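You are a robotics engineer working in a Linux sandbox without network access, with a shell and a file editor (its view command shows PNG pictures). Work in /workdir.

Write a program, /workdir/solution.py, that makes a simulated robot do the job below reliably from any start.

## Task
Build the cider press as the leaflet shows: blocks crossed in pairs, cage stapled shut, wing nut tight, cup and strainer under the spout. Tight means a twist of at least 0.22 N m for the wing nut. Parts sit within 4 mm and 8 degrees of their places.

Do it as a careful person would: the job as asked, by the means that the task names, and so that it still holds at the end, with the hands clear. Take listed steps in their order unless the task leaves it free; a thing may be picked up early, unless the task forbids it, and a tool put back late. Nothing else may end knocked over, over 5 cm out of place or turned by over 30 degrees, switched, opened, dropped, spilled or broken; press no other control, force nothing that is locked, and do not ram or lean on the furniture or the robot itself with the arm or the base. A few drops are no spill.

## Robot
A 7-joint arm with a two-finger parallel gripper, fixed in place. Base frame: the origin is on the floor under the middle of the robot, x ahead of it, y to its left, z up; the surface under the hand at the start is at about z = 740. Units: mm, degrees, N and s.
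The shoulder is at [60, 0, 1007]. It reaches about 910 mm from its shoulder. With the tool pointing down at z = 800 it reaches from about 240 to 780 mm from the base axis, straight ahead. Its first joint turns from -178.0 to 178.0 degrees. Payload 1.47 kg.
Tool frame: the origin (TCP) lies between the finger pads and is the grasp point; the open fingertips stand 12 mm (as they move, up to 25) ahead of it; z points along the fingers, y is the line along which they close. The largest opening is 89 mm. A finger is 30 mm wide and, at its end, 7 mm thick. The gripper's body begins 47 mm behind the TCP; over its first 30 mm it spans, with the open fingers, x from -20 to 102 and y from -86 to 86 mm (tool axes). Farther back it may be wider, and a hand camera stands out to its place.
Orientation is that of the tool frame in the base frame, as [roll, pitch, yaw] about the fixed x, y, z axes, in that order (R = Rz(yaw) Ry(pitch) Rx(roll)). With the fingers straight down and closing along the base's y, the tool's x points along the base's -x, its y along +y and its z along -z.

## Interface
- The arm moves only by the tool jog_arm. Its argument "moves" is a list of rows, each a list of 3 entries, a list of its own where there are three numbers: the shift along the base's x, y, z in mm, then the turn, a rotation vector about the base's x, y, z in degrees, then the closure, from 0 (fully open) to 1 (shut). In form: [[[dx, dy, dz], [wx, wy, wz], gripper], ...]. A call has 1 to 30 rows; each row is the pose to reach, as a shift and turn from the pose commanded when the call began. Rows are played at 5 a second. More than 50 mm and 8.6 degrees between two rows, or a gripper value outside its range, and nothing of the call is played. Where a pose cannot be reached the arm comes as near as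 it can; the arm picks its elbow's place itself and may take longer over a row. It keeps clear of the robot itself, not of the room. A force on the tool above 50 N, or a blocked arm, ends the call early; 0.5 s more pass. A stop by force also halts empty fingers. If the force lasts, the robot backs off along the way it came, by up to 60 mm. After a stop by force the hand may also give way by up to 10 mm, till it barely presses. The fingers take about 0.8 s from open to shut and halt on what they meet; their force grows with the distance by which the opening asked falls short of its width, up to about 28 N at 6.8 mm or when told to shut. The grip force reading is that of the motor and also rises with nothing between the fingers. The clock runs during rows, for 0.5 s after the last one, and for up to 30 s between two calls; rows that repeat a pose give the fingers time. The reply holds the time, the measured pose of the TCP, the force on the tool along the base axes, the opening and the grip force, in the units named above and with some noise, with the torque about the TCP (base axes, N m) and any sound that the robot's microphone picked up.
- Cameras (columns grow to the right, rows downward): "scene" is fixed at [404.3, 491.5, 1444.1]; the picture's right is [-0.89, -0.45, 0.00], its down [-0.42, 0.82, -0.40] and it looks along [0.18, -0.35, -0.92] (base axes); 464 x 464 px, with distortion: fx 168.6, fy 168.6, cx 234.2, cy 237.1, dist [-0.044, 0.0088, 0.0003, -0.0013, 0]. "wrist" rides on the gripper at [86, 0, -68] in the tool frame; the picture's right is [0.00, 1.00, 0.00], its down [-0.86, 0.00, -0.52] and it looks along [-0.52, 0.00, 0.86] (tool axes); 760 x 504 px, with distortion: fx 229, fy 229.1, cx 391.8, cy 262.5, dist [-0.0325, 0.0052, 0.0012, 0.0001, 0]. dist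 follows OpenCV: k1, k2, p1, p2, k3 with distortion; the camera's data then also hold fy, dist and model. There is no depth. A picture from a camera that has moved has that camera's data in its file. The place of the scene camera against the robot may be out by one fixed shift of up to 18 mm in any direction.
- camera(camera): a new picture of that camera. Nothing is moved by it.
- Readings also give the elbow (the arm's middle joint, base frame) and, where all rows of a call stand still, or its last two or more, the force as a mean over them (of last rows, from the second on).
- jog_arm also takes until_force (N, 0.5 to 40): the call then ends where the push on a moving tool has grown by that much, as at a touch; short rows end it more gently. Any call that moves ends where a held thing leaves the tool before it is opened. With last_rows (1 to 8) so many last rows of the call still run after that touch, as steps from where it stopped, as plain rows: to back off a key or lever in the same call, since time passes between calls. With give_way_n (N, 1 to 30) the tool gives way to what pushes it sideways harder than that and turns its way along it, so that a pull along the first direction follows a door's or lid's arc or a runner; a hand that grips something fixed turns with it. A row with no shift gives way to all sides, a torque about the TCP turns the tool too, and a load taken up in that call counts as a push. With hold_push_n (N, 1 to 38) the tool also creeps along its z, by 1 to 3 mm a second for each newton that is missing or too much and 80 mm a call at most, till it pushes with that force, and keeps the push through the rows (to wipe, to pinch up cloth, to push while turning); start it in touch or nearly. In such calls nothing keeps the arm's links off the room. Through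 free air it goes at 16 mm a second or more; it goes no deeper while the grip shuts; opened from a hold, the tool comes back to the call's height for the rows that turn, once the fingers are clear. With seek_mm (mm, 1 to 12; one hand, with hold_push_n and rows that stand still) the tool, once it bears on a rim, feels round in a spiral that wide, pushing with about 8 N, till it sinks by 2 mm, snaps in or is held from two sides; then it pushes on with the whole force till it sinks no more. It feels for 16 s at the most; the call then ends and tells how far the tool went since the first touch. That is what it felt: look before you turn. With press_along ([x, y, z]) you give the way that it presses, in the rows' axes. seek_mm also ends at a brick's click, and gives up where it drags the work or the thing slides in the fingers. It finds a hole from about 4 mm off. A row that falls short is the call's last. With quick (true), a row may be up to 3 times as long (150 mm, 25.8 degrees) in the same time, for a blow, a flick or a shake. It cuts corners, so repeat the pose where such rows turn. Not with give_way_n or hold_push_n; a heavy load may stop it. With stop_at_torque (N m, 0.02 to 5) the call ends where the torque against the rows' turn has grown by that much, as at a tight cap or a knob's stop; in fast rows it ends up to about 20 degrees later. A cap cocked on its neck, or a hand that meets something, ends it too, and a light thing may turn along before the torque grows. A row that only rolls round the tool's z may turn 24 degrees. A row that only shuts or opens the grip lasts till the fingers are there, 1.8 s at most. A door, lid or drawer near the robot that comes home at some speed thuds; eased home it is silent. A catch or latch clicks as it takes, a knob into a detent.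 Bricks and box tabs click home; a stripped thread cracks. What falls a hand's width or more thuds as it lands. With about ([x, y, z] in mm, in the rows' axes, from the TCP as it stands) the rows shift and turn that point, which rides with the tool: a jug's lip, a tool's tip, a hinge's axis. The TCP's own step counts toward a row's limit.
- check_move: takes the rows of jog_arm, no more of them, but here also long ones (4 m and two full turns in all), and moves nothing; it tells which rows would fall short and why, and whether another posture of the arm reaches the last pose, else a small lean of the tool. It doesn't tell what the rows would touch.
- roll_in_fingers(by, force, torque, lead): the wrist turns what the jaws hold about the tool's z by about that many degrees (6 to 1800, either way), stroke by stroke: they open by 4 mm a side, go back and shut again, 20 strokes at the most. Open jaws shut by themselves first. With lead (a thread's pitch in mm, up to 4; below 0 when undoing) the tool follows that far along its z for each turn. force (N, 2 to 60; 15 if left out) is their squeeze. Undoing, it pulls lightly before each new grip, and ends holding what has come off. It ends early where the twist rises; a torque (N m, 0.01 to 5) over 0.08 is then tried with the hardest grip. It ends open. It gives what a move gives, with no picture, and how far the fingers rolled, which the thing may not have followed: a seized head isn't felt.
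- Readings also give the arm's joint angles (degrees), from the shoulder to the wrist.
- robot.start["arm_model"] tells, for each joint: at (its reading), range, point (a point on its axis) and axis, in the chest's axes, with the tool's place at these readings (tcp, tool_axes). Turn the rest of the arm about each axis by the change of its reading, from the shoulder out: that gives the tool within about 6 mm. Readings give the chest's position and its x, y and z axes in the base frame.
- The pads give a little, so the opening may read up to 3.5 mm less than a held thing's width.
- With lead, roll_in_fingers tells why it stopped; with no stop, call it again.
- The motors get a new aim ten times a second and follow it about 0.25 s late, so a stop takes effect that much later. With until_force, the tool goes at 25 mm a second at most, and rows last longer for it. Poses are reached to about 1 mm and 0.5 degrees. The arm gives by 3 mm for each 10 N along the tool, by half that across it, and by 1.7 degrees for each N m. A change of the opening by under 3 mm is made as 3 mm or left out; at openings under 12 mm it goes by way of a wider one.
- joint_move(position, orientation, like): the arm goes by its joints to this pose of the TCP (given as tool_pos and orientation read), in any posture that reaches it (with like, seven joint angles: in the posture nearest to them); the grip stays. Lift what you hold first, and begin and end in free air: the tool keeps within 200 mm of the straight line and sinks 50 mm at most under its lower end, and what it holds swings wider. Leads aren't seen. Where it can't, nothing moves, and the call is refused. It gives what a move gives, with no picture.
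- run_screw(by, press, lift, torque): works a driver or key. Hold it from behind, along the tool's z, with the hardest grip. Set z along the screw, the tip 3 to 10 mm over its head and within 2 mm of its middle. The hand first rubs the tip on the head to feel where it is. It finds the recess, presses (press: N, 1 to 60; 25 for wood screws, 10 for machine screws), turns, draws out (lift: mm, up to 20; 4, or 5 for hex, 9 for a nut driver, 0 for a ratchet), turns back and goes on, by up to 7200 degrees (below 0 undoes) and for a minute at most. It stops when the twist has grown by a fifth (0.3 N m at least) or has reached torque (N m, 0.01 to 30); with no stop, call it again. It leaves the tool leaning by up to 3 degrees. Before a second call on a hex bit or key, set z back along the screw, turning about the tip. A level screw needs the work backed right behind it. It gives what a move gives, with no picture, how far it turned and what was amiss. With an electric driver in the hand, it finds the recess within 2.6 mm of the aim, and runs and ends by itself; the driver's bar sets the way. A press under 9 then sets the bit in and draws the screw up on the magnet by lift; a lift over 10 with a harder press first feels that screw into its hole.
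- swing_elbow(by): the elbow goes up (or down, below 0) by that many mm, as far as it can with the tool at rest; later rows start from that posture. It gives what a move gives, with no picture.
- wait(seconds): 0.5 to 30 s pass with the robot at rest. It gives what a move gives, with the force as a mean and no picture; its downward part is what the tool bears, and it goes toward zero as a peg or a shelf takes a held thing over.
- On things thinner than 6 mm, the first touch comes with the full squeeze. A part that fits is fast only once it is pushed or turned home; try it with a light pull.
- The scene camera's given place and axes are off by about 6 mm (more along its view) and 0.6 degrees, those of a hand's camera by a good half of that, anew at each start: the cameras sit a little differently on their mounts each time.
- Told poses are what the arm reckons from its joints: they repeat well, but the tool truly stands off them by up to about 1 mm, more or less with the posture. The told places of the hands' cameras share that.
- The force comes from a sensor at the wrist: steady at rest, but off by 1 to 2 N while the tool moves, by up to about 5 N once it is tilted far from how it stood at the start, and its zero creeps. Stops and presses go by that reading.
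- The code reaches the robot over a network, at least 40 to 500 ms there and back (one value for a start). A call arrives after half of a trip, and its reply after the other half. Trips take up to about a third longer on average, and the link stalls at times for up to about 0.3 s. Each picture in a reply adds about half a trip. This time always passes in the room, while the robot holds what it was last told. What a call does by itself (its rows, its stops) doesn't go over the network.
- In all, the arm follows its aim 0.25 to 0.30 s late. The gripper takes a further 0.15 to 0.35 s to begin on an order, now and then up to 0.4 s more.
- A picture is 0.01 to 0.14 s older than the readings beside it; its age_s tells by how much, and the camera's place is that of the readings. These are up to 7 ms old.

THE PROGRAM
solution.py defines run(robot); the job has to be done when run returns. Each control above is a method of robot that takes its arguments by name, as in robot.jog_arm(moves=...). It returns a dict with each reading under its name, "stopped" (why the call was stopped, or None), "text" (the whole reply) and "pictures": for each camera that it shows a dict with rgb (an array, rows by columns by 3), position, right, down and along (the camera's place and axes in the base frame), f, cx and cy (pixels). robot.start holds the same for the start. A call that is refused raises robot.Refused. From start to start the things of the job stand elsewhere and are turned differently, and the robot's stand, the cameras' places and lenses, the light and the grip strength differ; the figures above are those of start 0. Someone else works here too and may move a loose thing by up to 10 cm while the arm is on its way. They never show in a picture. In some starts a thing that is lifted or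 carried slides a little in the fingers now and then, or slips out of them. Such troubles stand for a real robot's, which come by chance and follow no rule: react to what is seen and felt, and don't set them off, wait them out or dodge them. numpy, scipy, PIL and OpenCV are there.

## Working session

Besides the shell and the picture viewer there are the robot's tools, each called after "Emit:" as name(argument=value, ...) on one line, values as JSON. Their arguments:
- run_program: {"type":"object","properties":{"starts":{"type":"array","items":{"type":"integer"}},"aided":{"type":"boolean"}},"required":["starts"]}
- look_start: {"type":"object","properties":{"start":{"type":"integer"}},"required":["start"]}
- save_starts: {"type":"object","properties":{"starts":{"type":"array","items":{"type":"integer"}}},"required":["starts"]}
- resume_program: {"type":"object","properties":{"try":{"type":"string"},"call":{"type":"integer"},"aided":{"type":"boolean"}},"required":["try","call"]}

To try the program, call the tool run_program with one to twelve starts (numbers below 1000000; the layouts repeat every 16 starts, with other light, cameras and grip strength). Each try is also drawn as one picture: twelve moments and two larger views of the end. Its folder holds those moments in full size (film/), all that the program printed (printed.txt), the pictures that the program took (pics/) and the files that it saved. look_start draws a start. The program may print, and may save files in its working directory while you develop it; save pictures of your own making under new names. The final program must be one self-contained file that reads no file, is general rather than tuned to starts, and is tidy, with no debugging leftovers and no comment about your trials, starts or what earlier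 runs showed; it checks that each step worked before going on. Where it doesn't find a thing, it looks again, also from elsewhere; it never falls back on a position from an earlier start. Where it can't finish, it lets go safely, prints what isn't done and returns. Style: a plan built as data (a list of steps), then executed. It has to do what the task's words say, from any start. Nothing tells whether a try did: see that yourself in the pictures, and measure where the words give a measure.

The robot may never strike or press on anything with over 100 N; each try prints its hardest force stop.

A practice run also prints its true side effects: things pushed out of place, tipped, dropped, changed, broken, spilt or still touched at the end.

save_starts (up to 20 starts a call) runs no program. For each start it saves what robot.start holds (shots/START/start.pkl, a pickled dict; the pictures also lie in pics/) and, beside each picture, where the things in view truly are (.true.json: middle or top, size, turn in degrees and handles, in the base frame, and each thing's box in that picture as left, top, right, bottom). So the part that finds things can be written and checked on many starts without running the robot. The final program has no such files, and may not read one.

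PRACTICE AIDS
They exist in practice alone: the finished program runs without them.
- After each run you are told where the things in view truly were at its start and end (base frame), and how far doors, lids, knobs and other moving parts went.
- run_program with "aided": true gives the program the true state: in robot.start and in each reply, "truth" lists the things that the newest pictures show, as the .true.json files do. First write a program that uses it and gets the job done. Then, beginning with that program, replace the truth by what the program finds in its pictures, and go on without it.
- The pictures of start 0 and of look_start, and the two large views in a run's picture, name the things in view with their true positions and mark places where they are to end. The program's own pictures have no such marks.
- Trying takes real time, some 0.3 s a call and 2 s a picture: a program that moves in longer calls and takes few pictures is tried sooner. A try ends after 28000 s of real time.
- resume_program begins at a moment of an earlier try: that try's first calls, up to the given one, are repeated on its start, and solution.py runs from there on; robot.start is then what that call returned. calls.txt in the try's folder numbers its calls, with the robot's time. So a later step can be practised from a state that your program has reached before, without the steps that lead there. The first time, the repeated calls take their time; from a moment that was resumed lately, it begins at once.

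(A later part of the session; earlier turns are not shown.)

```bash
cd /workdir; ls runs; ls runs/009_start0 | head -30; wc -l src/*.py dev/log.py
```

```text
002_start1
003_start0
004_start0
005_start0
006_start0
007_start0
008_start0
008_start1
008_start10
008_start12
008_start13
008_start14
008_start2
008_start3
008_start4
008_start5
008_start7
008_start9
009_start0
calls.txt
f034_drain_disc.jpg
f041_held_drain_disc.jpg
f047_drain_disc.jpg
f054_half-moon_board.jpg
f061_held_half-moon_board.jpg
f066_half-moon_board.jpg
f073_half-moon_board.jpg
f080_held_half-moon_board.jpg
f085_half-moon_board.jpg
f092_block.jpg
f099_held_block.jpg
f104_block.jpg
f111_block.jpg
f118_held_block.jpg
f123_block.jpg
f130_block.jpg
f137_held_block.jpg
f142_block.jpg
f149_block.jpg
f156_held_block.jpg
f161_block.jpg
f168_block.jpg
f175_held_block.jpg
f180_block.jpg
f187_block.jpg
f194_held_block.jpg
f199_block.jpg
f206_cage_half.jpg
f213_held_cage_half.jpg
  182 src/10_geometry.py
   95 src/20_hand.py
  183 src/25_parts.py
  236 src/30_vision.py
   82 src/35_scene.py
  150 src/40_arm.py
  214 src/50_plan.py
   34 src/55_steps.py
  244 src/60_build.py
   65 dev/log.py
 1485 total
```

```bash
cd /workdir; cat src/10_geometry.py src/20_hand.py src/25_parts.py
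```

```text
from contextlib import suppress
from dataclasses import dataclass, field
from functools import lru_cache
from itertools import islice, product

import cv2
import numpy as np
from scipy import fft
from scipy.spatial import ConvexHull
from scipy.spatial.transform import Rotation

# ------------------------------------------------------------------ geometry

UP = np.array([0.0, 0.0, 1.0])


def shift(x=0.0, y=0.0, z=0.0):
    pose = np.eye(4)
    pose[:3, 3] = x, y, z
    return pose


def turn(x=0.0, y=0.0, z=0.0):
    """The pose of a rotation vector, in degrees."""
    pose = np.eye(4)
    pose[:3, :3] = cv2.Rodrigues(np.radians([float(x), float(y), float(z)]))[0]
    return pose


def inverse(pose):
    back = np.eye(4)
    back[:3, :3] = pose[:3, :3].T
    back[:3, 3] = -pose[:3, :3].T @ pose[:3, 3]
    return back


def apply(pose, points):
    return np.asarray(points, float) @ pose[:3, :3].T + pose[:3, 3]


def unit(vectors):
    return vectors / np.maximum(np.linalg.norm(vectors, axis=-1, keepdims=True), 1e-9)


def wrap(degrees):
    return (degrees + 180.0) % 360.0 - 180.0


def yaw_of(pose):
    return np.degrees(np.arctan2(pose[1, 0], pose[0, 0]))


def between(start, end):
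    """Shift and rotation vector, in the base's axes, from one pose to another."""
    spin = Rotation.from_matrix(end[:3, :3] @ start[:3, :3].T).as_rotvec(degrees=True)
    return end[:3, 3] - start[:3, 3], spin


def apart(start, end):
    """Distance and angle between two poses."""
    return tuple(np.linalg.norm(part) for part in between(start, end))


def moved(pose, by, spin=(0, 0, 0)):
    """A pose shifted, and turned about its own origin, in the base's axes."""
    return shift(*(pose[:3, 3] + by)) @ turn(*spin) @ shift(*-pose[:3, 3]) @ pose


def spun(pose, angle, about=None):
    """A pose turned about the vertical through a point, or through its origin."""
    about = pose[:3, 3] if about is None else about
    return shift(*about) @ turn(z=angle) @ shift(*-about) @ pose


def steps_to(start, end, length, angle):
    """Poses along the straight way, the end included, no more than that length and angle apart."""
    by, spin = between(start, end)
    count = max(1, int(np.ceil(max(np.linalg.norm(by) / length, np.linalg.norm(spin) / angle))))
    return [moved(start, by * share, spin * share) for share in np.arange(1, count + 1) / count]


def arc(radius, first=0.0, last=360.0, count=25):
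    angles = np.radians(np.linspace(first, last, count))
    return radius * np.c_[np.cos(angles), np.sin(angles)]


def at_height(outline, z):
    return np.c_[outline, np.full(len(outline), float(z))]


class Shape:
    """A rigid thing: convex solids, which hide and obstruct, and the edges that a picture shows."""

    def __init__(self):
        self.hulls, self.rounds = [], []
        self.edge_points, self.edge_ways = np.zeros((0, 3)), np.zeros((0, 3))
        self.planes, self.first_plane = np.zeros((0, 4)), []

    def solid(self, corners, at=np.eye(4)):
        corners = apply(at, corners)
        faces = ConvexHull(corners).equations
        faces = faces[np.unique(faces.round(3) + 0.0, axis=0, return_index=True)[1]]
        self.hulls.append(corners)
        self.first_plane.append(len(self.planes))
        self.planes = np.vstack([self.planes, faces])
        self.corners = np.vstack(self.hulls)
        self.middle, self.half = (self.corners.min(0) + self.corners.max(0)) / 2, np.ptp(self.corners, axis=0) / 2
        self.radius = np.linalg.norm(self.corners - self.middle, axis=1).max()
        return self

    def path(self, corners, at=np.eye(4), spacing=3.0):
        corners = apply(at, corners)
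        for a, b in zip(corners[:-1], corners[1:]):
            count = max(1, int(np.linalg.norm(b - a) / spacing + 0.37))
            self.edge_points = np.vstack([self.edge_points, a + np.outer((np.arange(count) + 0.5) / count, b - a)])
            self.edge_ways = np.vstack([self.edge_ways, np.tile(unit(b - a), (count, 1))])
        return self

    def circle(self, radius, z, at=np.eye(4), first=0.0, last=360.0):
        count = max(16, int(np.radians(last - first) * radius / 3.0))
        rim = at_height(arc(radius, first, last, 2 * count + 1)[1::2], z)
        self.edge_points = np.vstack([self.edge_points, apply(at, rim)])
        self.edge_ways = np.vstack([self.edge_ways, unit(np.cross(UP, rim)) @ at[:3, :3].T])
        return self

    def prism(self, outline, z0, z1, at=np.eye(4), edges=True):
        low, high = at_height(outline, z0), at_height(outline, z1)
        if edges:
            for corners in [np.vstack([low, low[:1]]), np.vstack([high, high[:1]]), *zip(low, high)]:
                self.path(corners, at)
        return self.solid(np.vstack([low, high]), at)

    def box(self, x0, x1, y0, y1, z0, z1, at=np.eye(4), edges=True):
        return self.prism([(x0, y0), (x1, y0), (x1, y1), (x0, y1)], z0, z1, at, edges)

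    def drum(self, radius, z0, z1, at=np.eye(4), rims=True, sides=True):
        if rims:
            self.circle(radius, z0, at).circle(radius, z1, at)
        if sides:
            heights = np.linspace(z0, z1, max(3, int((z1 - z0) / 2.6)))[1:-1]
            self.rounds.append((apply(at, np.outer(heights, UP)), at[:3, 2], radius))
        return self.prism(arc(radius, count=13 if radius < 10 else 25)[:-1], z0, z1, at, edges=False)

    def edges(self, eye):
        """Points on the edges and outlines that an eye there may see, and their directions."""
        points, ways = [self.edge_points], [self.edge_ways]
        for line, axis, radius in self.rounds:
            toward = eye - line[0] - axis * ((eye - line[0]) @ axis)
            sine = radius / max(np.linalg.norm(toward), 1e-6)
            if sine < 0.8:
                for side in (-1, 1):
                    out = sine * unit(toward) + side * np.sqrt(1 - sine ** 2) * np.cross(axis, unit(toward))
                    points.append(line + radius * out)
                    ways.append(np.tile(axis, (len(line), 1)))
        return np.vstack(points), np.vstack(ways)

    def distance(self, points):
        """How far, at least, each point lies outside."""
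        heights = points @ self.planes[:, :3].T + self.planes[:, 3]
        return np.maximum.reduceat(heights, self.first_plane, axis=1).min(1)

    def hides(self, eye, points, grow=-0.35):
        """Which points the solids, grown by that much, hide from the eye."""
        start = points @ self.planes[:, :3].T + self.planes[:, 3] - grow
        rate = unit(eye - points) @ self.planes[:, :3].T
        cross = -start / np.where(np.abs(rate) < 1e-9, 1e-9, rate)
        entering = rate <= -1e-9
        enter = np.maximum.reduceat(np.where(entering, cross, 0.0), self.first_plane, axis=1)
        leave = np.minimum.reduceat(np.where(entering, np.inf, cross), self.first_plane, axis=1)
        leave = np.minimum(leave, np.linalg.norm(eye - points, axis=1)[:, None])
        return (leave > np.maximum(enter, 0.0) + 0.05).any(1)


def clearance(points, bodies, far=20.0):
    """How near points come to these (shape, pose) bodies; far, if they keep farther off than that."""
    least = far
    for shape, pose in bodies:
        local = apply(inverse(pose), points)
        local = local[(np.abs(local - shape.middle) < shape.half + least).all(1)]
        if len(local):
            least = min(least, shape.distance(local).min())
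    return least


# ------------------------------------------------------------------ the hand

OPEN = 88.8


def tool_down(yaw, lean=0.0):
    """Fingers down with the camera toward yaw; a lean tips the hand's back toward the camera's side."""
    return turn(z=yaw) @ turn(y=lean) @ turn(x=180)


def tip_of(gap):
    """How far the fingertips stand ahead of the TCP at an opening."""
    return np.sqrt(55.0 ** 2 - (gap / 2 - 9.0) ** 2) - 29.9


def hand_shape(gap):
    """Fingers, linkage and body at an opening, in the tool's frame."""
    return _hand_shape(int(round(gap)))


@lru_cache(maxsize=None)
def _hand_shape(gap):
    half, tip, hand = gap / 2, tip_of(gap), Shape()
    for at in (np.eye(4), turn(z=180)):
        hand.box(-15.5, 15.5, half, half + 7, tip - 39, tip, at, edges=False)
        hand.box(-13, 13, half + 4, half + 12, tip - 44, tip - 11, at, edges=False)
        knuckle = [(half + 33, tip - 58), (half + 33, tip - 68), (half + 5, tip - 50)]
        for rest in ([(half + 5, tip - 36), (half + 17, tip - 38)], [(48, -97), (14, -76)]):
            hand.solid([(x, y, z) for x in (-13, 13) for y, z in knuckle + rest], at)
    return hand.solid([(x * a, y * b, z) for a in (-1, 1) for b in (-1, 1) for x, y, z in (
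        (20, 40, -47), (15, 50, -49), (26, 44, -56), (20, 54, -60), (30, 30, -77), (22, 54, -90),
        (34, 20, -110), (38, 12, -150), (20, 47, -145))])


def skin(corners, spacing):
    """Points all over the surface of a convex solid."""
    points = []
    for a, b, c in corners[ConvexHull(corners).simplices]:
        count = int(max(np.linalg.norm([b - a, c - a, c - b], axis=1)) / (spacing / 2)) + 1
        points += [a + (i * (b - a) + j * (c - a)) / count for i in range(count + 1) for j in range(count + 1 - i)]
    points = np.vstack([corners, points])
    thinned = np.unique(np.floor(points / spacing), axis=0, return_index=True)[1]
    return np.vstack([corners, points[thinned]])


@lru_cache(maxsize=None)
def _hand_skin(gap):
    rear = Shape().box(-58, -30, -16, 16, -123, -85, edges=False)
    rear.solid([(x, y, z) for y in (-22, 22) for x, z in ((104, -56), (120, -84), (112, -102), (84, -106), (66, -78))])
    rear.solid([(x, y, z) for y in (-10, 10) for x, z in ((76, -86), (86, -100), (30, -132), (30, -112))])
    rear.drum(39, -190, -150).box(-11, 11, -56, -30, -184, -162, edges=False)
    hulls = _hand_shape(gap).hulls
    pads, links = hulls[0:8:4], hulls[1:4] + hulls[5:]
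    return (np.vstack([skin(hull, 5.0) for hull in pads]),
            np.vstack([skin(hull, 9.0) for hull in links + rear.hulls]))


def hand_skin(gap):
    """Points on the two pads, and on all the rest of the hand with its camera and boxes."""
    return _hand_skin(int(round(gap)))


@dataclass(eq=False)
class Grip:
    """A way to hold a thing: the tool's pose in the thing's frame, and the point between the pads.

    With a skew the jaws come on turned by that much, and line the thing up as they shut.
    """
    pose: np.ndarray
    point: np.ndarray
    width: float
    cost: float
    skew: float = 0.0

    @property
    def opening(self):
        return min(OPEN, self.width + 22 + 0.9 * abs(self.skew))

    @property
    def release(self):
        return self.width + 9


def pinches(level, height, width, yaws, leans, offsets=(0,), skews=(0,), cost=0.0):
    """Grips on a thing of some width that rises by a height from the level down to which the pads may reach."""
    pad = np.array([(x, 0, tip_of(width) - z) for x in np.linspace(-15, 15, 31) for z in range(38)])
    grips = []
    for yaw, lean, offset, skew in product(yaws, leans, offsets, skews):
        across, _, up = apply(tool_down(0, lean), pad).T
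        at = level @ turn(z=yaw) @ shift(offset)
        pose = at @ shift(-across[up < up.min() + height].mean(), 0, -up.min()) @ tool_down(0, lean)
        grips.append(Grip(pose, at[:3, 3], width, cost + (lean / 30) ** 2 + (offset / 30) ** 2 + abs(skew) / 8, skew))
    return grips


# ----------------------------------------------------------------- the things
# Each shape stands on z = 0 as it lies on the table. The press's x axis runs from the spindle to the spout.

TABLE = 740.0
BOARD, FLOOR, SPINDLE_TOP, CUP_X = 16.0, 103.3, 247.4, 131.8
LUG_X, LUG_Y, LUG_TOP = 12.0, 91.0, 86.0
LUGS = [(LUG_X, LUG_Y, LUG_TOP), (LUG_X, -LUG_Y, LUG_TOP)]
REST_TOP = 32.3
LYING = shift(0, 9, 6) @ turn(x=90)     # a staple on its side, from the frame in which its legs point down
LEG = 25.0


def press_shape():
    press = Shape().box(-110.3, 173.7, -107, 107, 0, BOARD).drum(98.8, 99, FLOOR, rims=False, sides=False)
    for radius, z in ((98.8, 114.3), (93.6, 114.3), (93.6, FLOOR), (98.8, 99)):
        press.circle(radius, z, first=10, last=350)
    for angle in range(15, 360, 15):
        press.box(93.6, 98.3, -12.6, 12.6, 99, 114.3, turn(z=angle), edges=False)
    for side in (1, -1):
        press.box(-2, 2, side * 71.3, side * 87.4, FLOOR, 116)
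        press.box(98.8, 117.2, side * 11.3, side * 14.7, 99.5, 112.3)
        press.box(-13, 13, -3.5, 3.5, BOARD, BOARD + 8, shift(CUP_X - 11, side * 31.5) @ turn(z=side * 18), edges=False)
    press.box(93.6, 117.2, -11.3, 11.3, 99.5, FLOOR, edges=False)
    press.drum(6.7, FLOOR, SPINDLE_TOP - 5, rims=False).drum(4, SPINDLE_TOP - 5, SPINDLE_TOP, rims=False, sides=False)
    press.circle(4, SPINDLE_TOP).circle(27.1, BOARD, shift(CUP_X)).circle(23.8, BOARD, shift(CUP_X))
    for angle in (60, 180, 300):
        press.drum(6.5, BOARD, 99, turn(z=angle) @ shift(88.7), rims=False)
    return press


def cage_shape():
    cage = Shape()
    for stave in range(8):
        cage.box(70.7, 78.3, -11.15, 11.15, 0, 94, turn(z=(stave - 3.5) * 22.12))
    for z0, z1 in ((14, 30), (70, 86)):
        cage.circle(80.5, z0, first=-84, last=84).circle(80.5, z1, first=-84, last=84)
        for angle in range(-77, 78, 14):
            cage.box(78.3, 80, -9.8, 9.8, z0, z1, turn(z=angle), edges=False)
    for side in (1, -1):
        at = shift(LUG_X, side * LUG_Y)
        cage.drum(7.3, 69, LUG_TOP, at).circle(3.3, LUG_TOP, at)
    return cage


def moon_shape():
    moon = Shape().box(24.2, 43.4, -42.6, 42.6, 12, 26).prism(arc(65.6, -76, 76, 13), 0, 12, edges=False)
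    for side in (1, -1):
        moon.prism([(1, side * 15.5), (1, side * 65.6), (16, side * 63.6), (16, side * 8)], 0, 12, edges=False)
    for z in (0, 12):
        moon.circle(65.6, z, first=-89, last=89).circle(15.5, z, first=-86, last=86)
        moon.path([(1, 15.5, z), (1, 65.6, z)]).path([(1, -15.5, z), (1, -65.6, z)])
    return moon


def nut_shape():
    nut = Shape().drum(14.8, 0, 20).circle(7.6, 20)
    wing = [(13, 2), (21.5, 6.3), (29.7, 20.5), (29.1, 32), (26.8, 35.3), (18.2, 34.1), (13, 20)]
    for angle in (0, 180):
        nut.prism(wing, -3.9, 3.9, turn(z=angle) @ turn(x=90))
    return nut


def staple_shape():
    staple = Shape().box(-17.5, 17.5, -5.5, 5.5, 0.4, 17.6, LYING)
    for side in (1, -1):
        at = LYING @ shift(side * LUG_X)
        staple.drum(1.7, -20, 0, at, rims=False).drum(1.0, -LEG, -20, at, rims=False, sides=False)
    return staple


def cup_shape():
    cup = Shape().drum(27, 0, 54).circle(23.9, 54).circle(27, 43.9).circle(27, 49.5)
    cup.drum(3.5, 14, 41, shift(45.3), rims=False)
    for z in (12.9, 42.8):
        cup.drum(3.5, 27, 43, shift(z=z) @ turn(y=90), rims=False)
    return cup.path([(29, -3.4, 44), (47, -3.4, 44), (48.8, 0, 44), (47, 3.4, 44), (29, 3.4, 44)], spacing=1.5)


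def strainer_shape():
    strainer = Shape().circle(29, 17).circle(26.9, 17).circle(29, 7).circle(19.9, 9).circle(15.9, 2)
    for angle in range(0, 360, 20):
        strainer.box(26.9, 28.6, -5, 5, 7, 17, turn(z=angle), edges=False)
        strainer.box(19.9, 28, -4.4, 4.4, 7, 9, turn(z=angle), edges=False)
    return strainer.drum(17, 0, 2, rims=False, sides=False)


def rest_shape():
    rest = Shape().box(-44.8, 44.8, -29.8, 29.8, 0, REST_TOP)
    for x in (-24, 24):
        for y in (-LUG_X, LUG_X):
            rest.circle(3.5, REST_TOP, shift(x, y))
    return rest


def leaflet_shape():
    """The sheet leans back along its x axis; its foot lies along y."""
    leaflet = Shape().prism([(0, 0), (0, 4), (151, 265), (190, 0)], -210, 210, turn(x=90), edges=False)
    for y in (-210, -120, -40, 40, 120, 210):
        leaflet.path([(0, y, 4.5), (136, y, 240)], spacing=8)
    return leaflet.path([(0, -210, 4), (0, 210, 4)], spacing=8)


@dataclass(eq=False)
class Kind:
    """A kind of thing: how many there are, their shape, its turn of symmetry, where it shows which colour, its grips."""
    name: str
    count: int
    shape: Shape
    period: float
    colour: str
    spots: np.ndarray
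    grips: list = ()
    stand: float = 0.0


def spots_along(x0, x1, y, z):
    return at_height(np.c_[np.linspace(x0, x1, 9), np.full(9, y)], z)


LEANS, FAR_LEANS, SKEWS = (0, 12, -12, 24, -24, 35, -36, -48), (-36, -48, -56), (25, -25, 42, -42)
PRESS = Kind("press", 1, press_shape(), 360, "red", at_height(arc(50), FLOOR))
LEAFLET = Kind("leaflet", 1, leaflet_shape(), 360, "pale",
               np.array([(x, y, 6 + x * 1.73) for x in range(10, 71, 15) for y in range(-180, 181, 60)]))
CAGE = Kind("cage half", 2, cage_shape(), 360, "wood", at_height(arc(74.5, -77.4, 77.4, 8), 94),
            [grip for gap in (0, 1, -1, 2, -2) for grip in
             pinches(turn(z=22.12 * gap) @ shift(74.8, 0, 70), 24, 11.4, (90, -90), LEANS, cost=2.5 * abs(gap))])
DISC = Kind("drain disc", 1, Shape().drum(67.8, 0, 10).drum(13.8, 10, 24).circle(7.9, 24), 0, "wood",
            at_height(arc(50), 10), pinches(shift(z=12), 12, 27.6, (0,), (0, 20, -20, 37, 41, -40)))
MOON = Kind("half-moon board", 2, moon_shape(), 360, "wood", at_height(arc(55, -80, 80, 12), 12),
            pinches(shift(33.8, 0, 14), 12, 19.2, (90, -90), LEANS, (0, 14, -14, 24, -24))
            + pinches(shift(33.8, 0, 14), 12, 19.2, (90, -90), FAR_LEANS, skews=SKEWS))
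REST = Kind("staple rest", 1, rest_shape(), 180, "wood", spots_along(-35, 35, 0, REST_TOP))
PLATE = Kind("pressure plate", 1, Shape().drum(43.8, 0, 6).drum(15.7, 6, 18).circle(8, 18), 0, "red",
             at_height(arc(32), 6), pinches(shift(z=8), 10, 31.4, (0,), LEANS))
CUP = Kind("cup", 1, cup_shape(), 360, "pale", at_height(arc(25.5), 54),
           pinches(shift(z=32), 22, 54, (0, 180), LEANS)
           + pinches(shift(z=32), 22, 54, (25, -25, 48, -48, 132, -132, 155, -155), LEANS, cost=1)
           + pinches(shift(z=47.5), 6.5, 54, (70, -70, 90, -90, 110, -110), LEANS, cost=4))
BLOCK = Kind("block", 6, Shape().box(-49.7, 49.7, -10.85, 10.85, 0, 20), 180, "wood", spots_along(-42, 42, 0, 20),
             pinches(shift(z=3), 17, 21.7, (0,), LEANS, (0, 22, -22, 30, -30))
             + pinches(shift(z=3), 17, 21.7, (0,), FAR_LEANS, skews=SKEWS))
STRAINER = Kind("strainer", 1, strainer_shape(), 0, "grey", at_height(arc(23), 9),
                pinches(shift(z=4), 13, 58, (0,), LEANS))
WASHER = Kind("washer", 1, Shape().drum(17.6, 0, 5).circle(8.4, 5), 0, "brass", at_height(arc(13), 5),
              pinches(shift(z=-3), 8, 35.2, (0,), LEANS), stand=8.2)
NUT = Kind("wing nut", 1, nut_shape(), 180, "dark",
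           np.vstack([at_height(arc(11, count=9), 20), [(22, 0, 34), (-22, 0, 34)]]),
           pinches(shift(z=3), 17, 29.6, (0,), LEANS) + pinches(shift(z=18.5), 14, 59, (90,), LEANS, cost=2)
           + pinches(shift(z=3), 17, 29.6, (20, -20), FAR_LEANS, cost=3))
STAPLE = Kind("staple", 2, staple_shape(), 360, "brass", spots_along(-13, 13, 0, 12),
              pinches(shift(z=2), 9.5, 35, (90, -90), (0, 20, -20, 35, -45, -50, -55))
              + pinches(shift(z=2), 9.5, 35, (90, -90), FAR_LEANS, skews=(20, -20))
              + pinches(shift(0, 12.7, 2), 9.5, 42.6, (0, 180), (0, 12, -12, -24, -36), cost=4)
              + pinches(LYING @ shift(z=3), 15, 35, (90, -90), (0, 12, -12, 24, -24, -36), (0, 6, -6))
              + pinches(LYING @ shift(z=10), 8, 11, (0, 180), (0, -12, -24, -36), cost=2))
KINDS = [PRESS, LEAFLET, CAGE, DISC, MOON, REST, PLATE, CUP, BLOCK, STRAINER, WASHER, NUT, STAPLE]
TINTS = {   # the least and the most redness, yellowness and lightness, against the table's grey
    "red": ((0.55, -0.3, -2.0), (2.5, 0.5, 0.3)),
    "wood": ((0.08, 0.17, -0.9), (0.5, 0.68, 0.7)),
    "brass": ((0.0, 0.55, -0.9), (0.55, 2.5, 1.0)),
    "dark": ((-0.18, -0.18, -3.0), (0.2, 0.2, -0.3)),
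    "pale": ((-0.15, -0.15, 0.03), (0.22, 0.22, 2.0)),
    "grey": ((-0.15, -0.15, -0.5), (0.15, 0.15, 1.2)),
}


@dataclass(eq=False)
class Thing:
    kind: Kind
    pose: np.ndarray
    sure: bool = True       # the last look at its place showed it there
    built: bool = False
    setbacks: int = 0

    @property
    def body(self):
        return self.kind.shape, self.pose

    @property
    def middle(self):
        return apply(self.pose, self.kind.shape.middle)
```

```bash
cd /workdir; cat src/30_vision.py src/35_scene.py
```

```text
# -------------------------------------------------------------------- vision

SUM = np.ones((1, 3), np.float32)


def told_camera(picture):
    """The pose of a picture's camera as the robot tells it."""
    pose = shift(*picture["position"])
    axes = np.array([picture["right"], picture["down"], picture["along"]], float)
    pose[:3, :3] = Rotation.from_matrix(axes.T).as_matrix()
    return pose


class View:
    """A picture of the hand's camera, with the tool's pose, the camera's place on it and the jaws' opening."""

    def __init__(self, picture, tool, mount, gap):
        self.rgb = np.ascontiguousarray(picture["rgb"])
        self.smooth = cv2.GaussianBlur(self.rgb.astype(np.float32), (0, 0), 0.6)
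        self.tool, self.mount, self.gap = tool, mount, gap
        self.focus = np.array([picture["f"], picture.get("fy", picture["f"])], float)
        self.centre = np.array([picture["cx"], picture["cy"]], float) - 0.5
        self.warp = np.array(picture.get("dist", np.zeros(5)), float)

    @property
    def camera(self):
        return self.tool @ self.mount

    @property
    def eye(self):
        return self.camera[:3, 3]

    def project(self, points):
        """Pixels of points; those behind or far beside the camera land outside the picture."""
        local = apply(inverse(self.camera), points)
        depth = np.maximum(local[..., 2], 1e-3)
        x, y = np.clip(local[..., 0] / depth, -3, 3), np.clip(local[..., 1] / depth, -3, 3)
        k1, k2, p1, p2, k3 = self.warp
        r2 = x * x + y * y
        gain = 1 + r2 * (k1 + r2 * (k2 + r2 * k3))
        bent = [x * gain + 2 * p1 * x * y + p2 * (r2 + 2 * x * x), y * gain + p1 * (r2 + 2 * y * y) + 2 * p2 * x * y]
        return np.stack(bent, -1) * self.focus + self.centre

    def bearings(self, pixels):
        """Unit rays through pixels, in the camera's axes."""
        bent = ((np.asarray(pixels, float) - self.centre) / self.focus).reshape(-1, 1, 2)
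        flat = cv2.undistortPoints(bent, np.eye(3), self.warp).reshape(-1, 2)
        return unit(at_height(flat, 1.0))

    def sample(self, pixels, image=None):
        pixels = pixels.astype(np.float32)
        return cv2.remap(self.smooth if image is None else image, pixels[..., 0], pixels[..., 1], cv2.INTER_LINEAR,
                         borderMode=cv2.BORDER_REPLICATE)

    def in_frame(self, pixels, margin=4):
        return ((pixels >= margin) & (pixels < np.array(self.rgb.shape[1::-1]) - margin)).all(-1)

    def shows(self, points, things=()):
        """Which points lie in the picture, hidden neither by the hand nor by these (shape, pose) things."""
        free = self.in_frame(self.project(points))
        for shape, pose, grow in [(hand_shape(self.gap), self.tool, 1.2)] + [(*thing, -0.35) for thing in things]:
            if free.any():
                back = inverse(pose)
                free[free] = ~shape.hides(apply(back, self.eye), apply(back, points[free]), grow)
        return free

    def tint(self, points):
        """Redness, yellowness and lightness at these points, against the grey of the table round about."""
        around = at_height(np.vstack([arc(radius) for radius in range(40, 241, 40)]) + points[:, :2].mean(0), TABLE)
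        spots, table = (np.log(self.sample(self.project(where)[None])[0] + 5) for where in (points, around))
        table = table[np.argsort(np.ptp(table, axis=1) + ~self.shows(around))[:len(table) // 3]]
        red, green, blue = np.median(spots, 0) - np.median(table, 0)
        return np.array([red - green, green - blue, green])

    def across(self, points, ways):
        """Pixels of edge points, and unit steps in the picture across their edges."""
        pixels = self.project(points)
        along = unit(self.project(points + 0.1 * ways) - pixels)
        return pixels, np.c_[-along[:, 1], along[:, 0]]

    def steepness(self, pixels, normals, reach):
        """Offsets across each edge, the colour's slope at them, and the brightness round about."""
        offsets = np.arange(-reach - 1.0, reach + 1.01, 0.5)
        line = pixels[:, None] + offsets[:, None] * normals[:, None]
        along = np.c_[normals[:, 1], -normals[:, 0]][:, None]
        colours = (self.sample(line - along) + self.sample(line) + self.sample(line + along)) / 3
        slope = np.linalg.norm(colours[:, 2:] - colours[:, :-2], axis=2)
        return offsets[1:-1], slope, colours.mean((1, 2))[:, None] + 40.0

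    def nearest_edges(self, pixels, normals, reach):
        """For each point: how far across lies the likeliest edge of the picture, and how clear that is (0 to 1)."""
        offsets, slope, light = self.steepness(pixels, normals, reach)
        before, here, after = slope[:, :-2], slope[:, 1:-1], slope[:, 2:]
        clear = np.where((here >= before) & (here > after), np.clip((here - 2.5) / light / 0.1, 0, 1), 0.0)
        merit = clear * (here / light) ** 0.25 * np.exp(-(offsets[1:-1] / (0.6 * reach + 0.4)) ** 2)
        best = np.arange(len(pixels)), merit.argmax(1)
        fine = 0.25 * (before - after)[best] / np.minimum((before + after - 2 * here)[best], -1e-6)
        return offsets[1:-1][best[1]] + np.clip(fine, -0.25, 0.25), clear[best]


def visible_edges(shape, pose, view, others):
    """The edge points of a shape that a view shows, and their directions, in the shape's axes."""
    points, ways = shape.edges(apply(inverse(pose), view.eye))
    placed = apply(pose, points)
    end_on = np.abs((unit(placed - view.eye) * (ways @ pose[:3, :3].T)).sum(1)) > 0.97
    keep = view.shows(placed, [(shape, pose), *others]) & ~end_on
    return points[keep], ways[keep]


def misfit(view, pose, edges, reach):
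    """For placed edge points: the pixels that each moves per mm, that it is off, and how clear its edge is."""
    points, ways = apply(pose, edges[0]), edges[1] @ pose[:3, :3].T
    pixels, normals = view.across(points, ways)
    rates = np.stack([((view.project(points + 0.1 * axis) - pixels) * normals).sum(1) / 0.1 for axis in np.eye(3)], 1)
    return (points, rates, *view.nearest_edges(pixels, normals, reach))


def leverage(points, rates, frame):
    """The pixels that points move per mm along, and per degree about, the axes of a frame."""
    return np.c_[rates @ frame[:3, :3], np.radians(np.cross(points - frame[:3, 3], rates)) @ frame[:3, :3]]


def best_step(equations, strayed, leeway, reach):
    """The step that best explains the misses, with outliers played down, and the share of edges borne out."""
    rows, misses, clear = (np.concatenate(part) for part in zip(*equations))
    stiffness, step = 1.0 / np.maximum(leeway, 1e-3) ** 2, np.zeros(len(leeway))
    for _ in range(4):
        trust = 0.5 * clear / (1 + ((misses - rows @ step) / (0.3 * reach)) ** 2)
        step = np.linalg.solve(rows.T * trust @ rows + np.diag(stiffness), rows.T * trust @ misses - stiffness * strayed)
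    return step, np.mean(np.minimum(2 * clear, 1) * (np.abs(misses) < 0.9))


def fit(shape, guess, views, leeway, others=(), reaches=(6, 4, 3, 2, 2, 1.5, 1.5), in_hand=False):
    """Fits a shape's edges to pictures. Gives the pose and the share of its edges that the pictures bear out.

    leeway: how far the guess may be off, in x, y, z (mm) and about them (degrees).
    in_hand: the guess and the result are in the tool's frame.
    """
    pose, support = guess, 0.0
    frames = [view.tool if in_hand else np.eye(4) for view in views]
    for count, reach in enumerate(reaches):
        if count % 3 == 0:
            seen = [visible_edges(shape, frame @ pose, view, others) for view, frame in zip(views, frames)]
        equations = []
        for view, frame, edges in zip(views, frames, seen):
            if len(edges[0]) >= 8:
                points, rates, misses, clear = misfit(view, frame @ pose, edges, reach)
                equations.append((leverage(points, rates, frame @ shift(*pose[:3, 3])), misses, clear))
        if not equations:
            return guess, 0.0
        step, support = best_step(equations, np.concatenate(between(guess, pose)), leeway, reach)
        pose = moved(pose, step[:3], step[3:])
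    return pose, support


def calibrate(shape, guess, views, others=()):
    """Fits a fixed thing together with the camera's place on the hand. Gives its pose, that place and the support."""
    leeway = np.array([20, 20, 0.2, 0.05, 0.05, 3, 3, 3, 8, 0.6, 0.6, 0.6])
    pose, mount, strayed = guess, views[0].mount, np.zeros(12)
    for count, reach in enumerate((10, 8, 6, 4, 3, 2, 2, 1.5, 1.5, 1.5)):
        if count % 3 == 0:
            seen = [visible_edges(shape, pose, view, others) for view in views]
        equations = []
        for view, edges in zip(views, seen):
            if len(edges[0]) >= 8:
                points, rates, misses, clear = misfit(view, pose, edges, reach)
                rows = np.c_[leverage(points, rates, shift(*pose[:3, 3])), -leverage(points, rates, view.camera)]
                equations.append((rows, misses, clear))
        step, support = best_step(equations, strayed, leeway, reach)
        strayed += step
        pose, mount = moved(pose, step[:3], step[3:6]), mount @ shift(*step[6:9]) @ turn(*step[9:])
        for view in views:
            view.mount = mount
    return pose, mount, support


class Chart:
    """A patch of the table on which the edges of several pictures are laid together, height by height."""
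    CELL, COARSE = 2.0, 8

    def __init__(self, frame, half_sizes, views, others):
        self.frame, self.views, self.others, self.layers = frame, views, others, {}
        self.counts = [fft.next_fast_len(int(half / self.CELL / self.COARSE * 2) + 1) for half in half_sizes]
        self.size = tuple(self.COARSE * count for count in self.counts)
        cells = np.meshgrid(*((np.arange(count) + 0.5) * self.COARSE - 0.5 for count in self.counts))
        self.grid = self.place_of(np.stack(cells, -1).reshape(-1, 2))

    def place_of(self, cells):
        return apply(self.frame, at_height((cells - np.array(self.size) / 2) * self.CELL, 0))

    def spread(self, values):
        return cv2.resize(values.reshape(*self.counts[::-1], -1).astype(np.float32), self.size)

    def layer(self, height):
        """The spectrum of the edges' doubled directions at a height above the table."""
        if height not in self.layers:
            points, total, weights = self.grid + height * UP, 0.0, 0.02
            for view in self.views:
                trust = view.shows(points, self.others) * (400 / np.linalg.norm(points - view.eye, axis=1)) ** 4
                if trust.any():
                    trust = self.spread(np.minimum(trust, 3))
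                    image = view.sample(self.spread(view.project(points)))
                    dx, dy = (cv2.Sobel(image, -1, *order, scale=0.125) for order in ((1, 0), (0, 1)))
                    square = cv2.transform(dx * dx - dy * dy, SUM) + 2j * cv2.transform(dx * dy, SUM)
                    faint = (0.012 * (cv2.transform(image, SUM) + 120)) ** 2
                    total, weights = total + trust * square / (np.abs(square) + faint), weights + trust
            self.layers[height] = fft.fft2(np.zeros(self.size[::-1], np.complex64) + total / weights)
        return self.layers[height]

    def matches(self, shape, period, rest):
        """The level poses, best first, at which a shape's outline from above meets the most edges."""
        points, ways = shape.edges(shape.middle + 900 * UP)
        keep = (np.abs(ways[:, 2]) < 0.3) & ~shape.hides(shape.middle + 900 * UP, points)
        points, ways = apply(rest, points[keep]), ways[keep]
        heights = np.round(points[:, 2] / 4) * 4
        levels, members = np.unique(heights, return_counts=True)
        levels = levels[np.argsort(-members)[:2]]
        best, yaws = np.full(self.size[::-1], -1, np.float32), np.zeros(self.size[::-1], np.float32)
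        for yaw in np.linspace(0, period, int(np.radians(period) * shape.radius / 5) + 1, endpoint=False):
            spectrum = 0
            for level in levels:
                cells = np.round(apply(turn(z=yaw), points[heights == level])[:, 1::-1] / self.CELL).astype(int)
                normals = 1j * (ways[heights == level] @ [1, 1j, 0]) * np.exp(1j * np.radians(yaw))
                pattern = np.zeros(self.size[::-1], np.complex64)
                np.add.at(pattern, tuple((cells % self.size[::-1]).T), normals ** 2)
                spectrum = spectrum + self.layer(level) * fft.fft2(pattern).conj()
            score = fft.ifft2(spectrum).real / np.isin(heights, levels).sum()
            yaws[score > best] = yaw
            best = np.maximum(best, score)
        rows, columns = np.nonzero((best == cv2.dilate(best, np.ones((13, 13)))) & (best > 0.33))
        for index in np.argsort(-best[rows, columns])[:150]:
            row, column = rows[index], columns[index]
            place = self.place_of(np.array([[column, row]]))[0]
            yield shift(*place) @ turn(z=yaw_of(self.frame) + yaws[row, column]) @ rest, best[row, column]


class Scene:
    """What is known of the things on the table."""

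    def __init__(self):
        self.things, self.outline = [], None

    def draw_outline(self):
        """Notes the part of the table on which the things stand."""
        self.outline = ConvexHull(np.vstack([apply(pose, shape.corners)[:, :2] for shape, pose in self.bodies()])).equations

    def of(self, kind):
        return [thing for thing in self.things if thing.kind is kind]

    def bodies(self, but=None):
        return [thing.body for thing in self.things if thing is not but]

    def screens(self, but=None):
        """The bodies that are tall enough to hide others."""
        return [thing.body for thing in self.things if thing is not but and thing.sure
                and (thing.built or thing.kind.shape.half[2] > 25)]

    def best_views(self, kind, pose, views, but=None):
        """The three nearest views that show most of a thing."""
        spots, screens = apply(pose, kind.spots), [(kind.shape, pose)] + self.screens(but)
        views = sorted(views, key=lambda view: np.linalg.norm(view.eye - pose[:3, 3]))
        return [view for view in views if view.shows(spots, screens).mean() > 0.6][:3]

    def taken(self, kind, pose):
        """Whether a known thing stands where this one would."""
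        spots = apply(pose, kind.spots)
        spots = np.vstack([spots, at_height(spots[:, :2], TABLE + 4)])
        return clearance(spots, [thing.body for thing in self.things if thing.sure]) < 0.5

    def try_guess(self, kind, guess, views):
        """The pose at which the views show such a thing near a guess, and how well; 0 where the colour is wrong."""
        views = [] if self.taken(kind, guess) else self.best_views(kind, guess, views)
        if views:
            tint = np.median([view.tint(apply(guess, kind.spots)) for view in views], 0)
            if (tint > TINTS[kind.colour][0]).all() and (tint < TINTS[kind.colour][1]).all():
                return fit(kind.shape, guess, views, np.array([5, 5, 0.5, 0.1, 0.1, 5]), self.screens(),
                           reaches=(4, 3, 2, 2, 1.5))
        return guess, 0.0

    def search(self, views, frame, half_sizes, kinds=KINDS):
        """Looks in a patch of the table for the things whose places aren't known."""
        for kind in kinds:
            wanted = kind.count - sum(thing.sure for thing in self.of(kind))
            if wanted <= 0:
                continue
            chart, found = Chart(frame, half_sizes, views, self.screens()), []
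            for guess, score in chart.matches(kind.shape, kind.period, shift(z=kind.stand)):
                tries = [self.try_guess(kind, spun(guess, angle), views) for angle in (0, 180) if angle < kind.period or not angle]
                pose, support = max(tries, key=lambda tried: tried[1])
                if support + score / 2 > 0.8:
                    found.append((support + score / 2, pose))
                if len(found) >= wanted + 8:
                    break
            for _, pose in sorted(found, key=lambda find: -find[0]):
                if wanted and not self.taken(kind, pose):
                    self.enter(kind, pose)
                    wanted -= 1

    def enter(self, kind, pose):
        """Notes a thing that was found: the nearest that had gone missing, or a new one."""
        missing = [thing for thing in self.of(kind) if not thing.sure]
        if missing:
            thing = min(missing, key=lambda thing: apart(thing.pose, pose)[0])
            thing.pose, thing.sure = pose, True
        else:
            self.things.append(Thing(kind, pose))

    def update(self, view, centre):
        """Checks the loose things round a place against a new picture, and finds those that have been moved."""
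        for thing in self.things:
            loose = thing.sure and not thing.built and np.linalg.norm(thing.middle - centre) < 300
            if loose and self.best_views(thing.kind, thing.pose, [view], thing):
                pose, support = fit(thing.kind.shape, thing.pose, [view], np.array([3, 3, 0.3, 0.1, 0.1, 3]),
                                    self.screens(thing), reaches=(3, 2, 1.5))
                thing.pose, thing.sure = (pose, True) if support > 0.55 else (thing.pose, False)
        self.search([view], shift(*centre[:2], TABLE), (300, 300), [kind for kind in KINDS[2:]])
```

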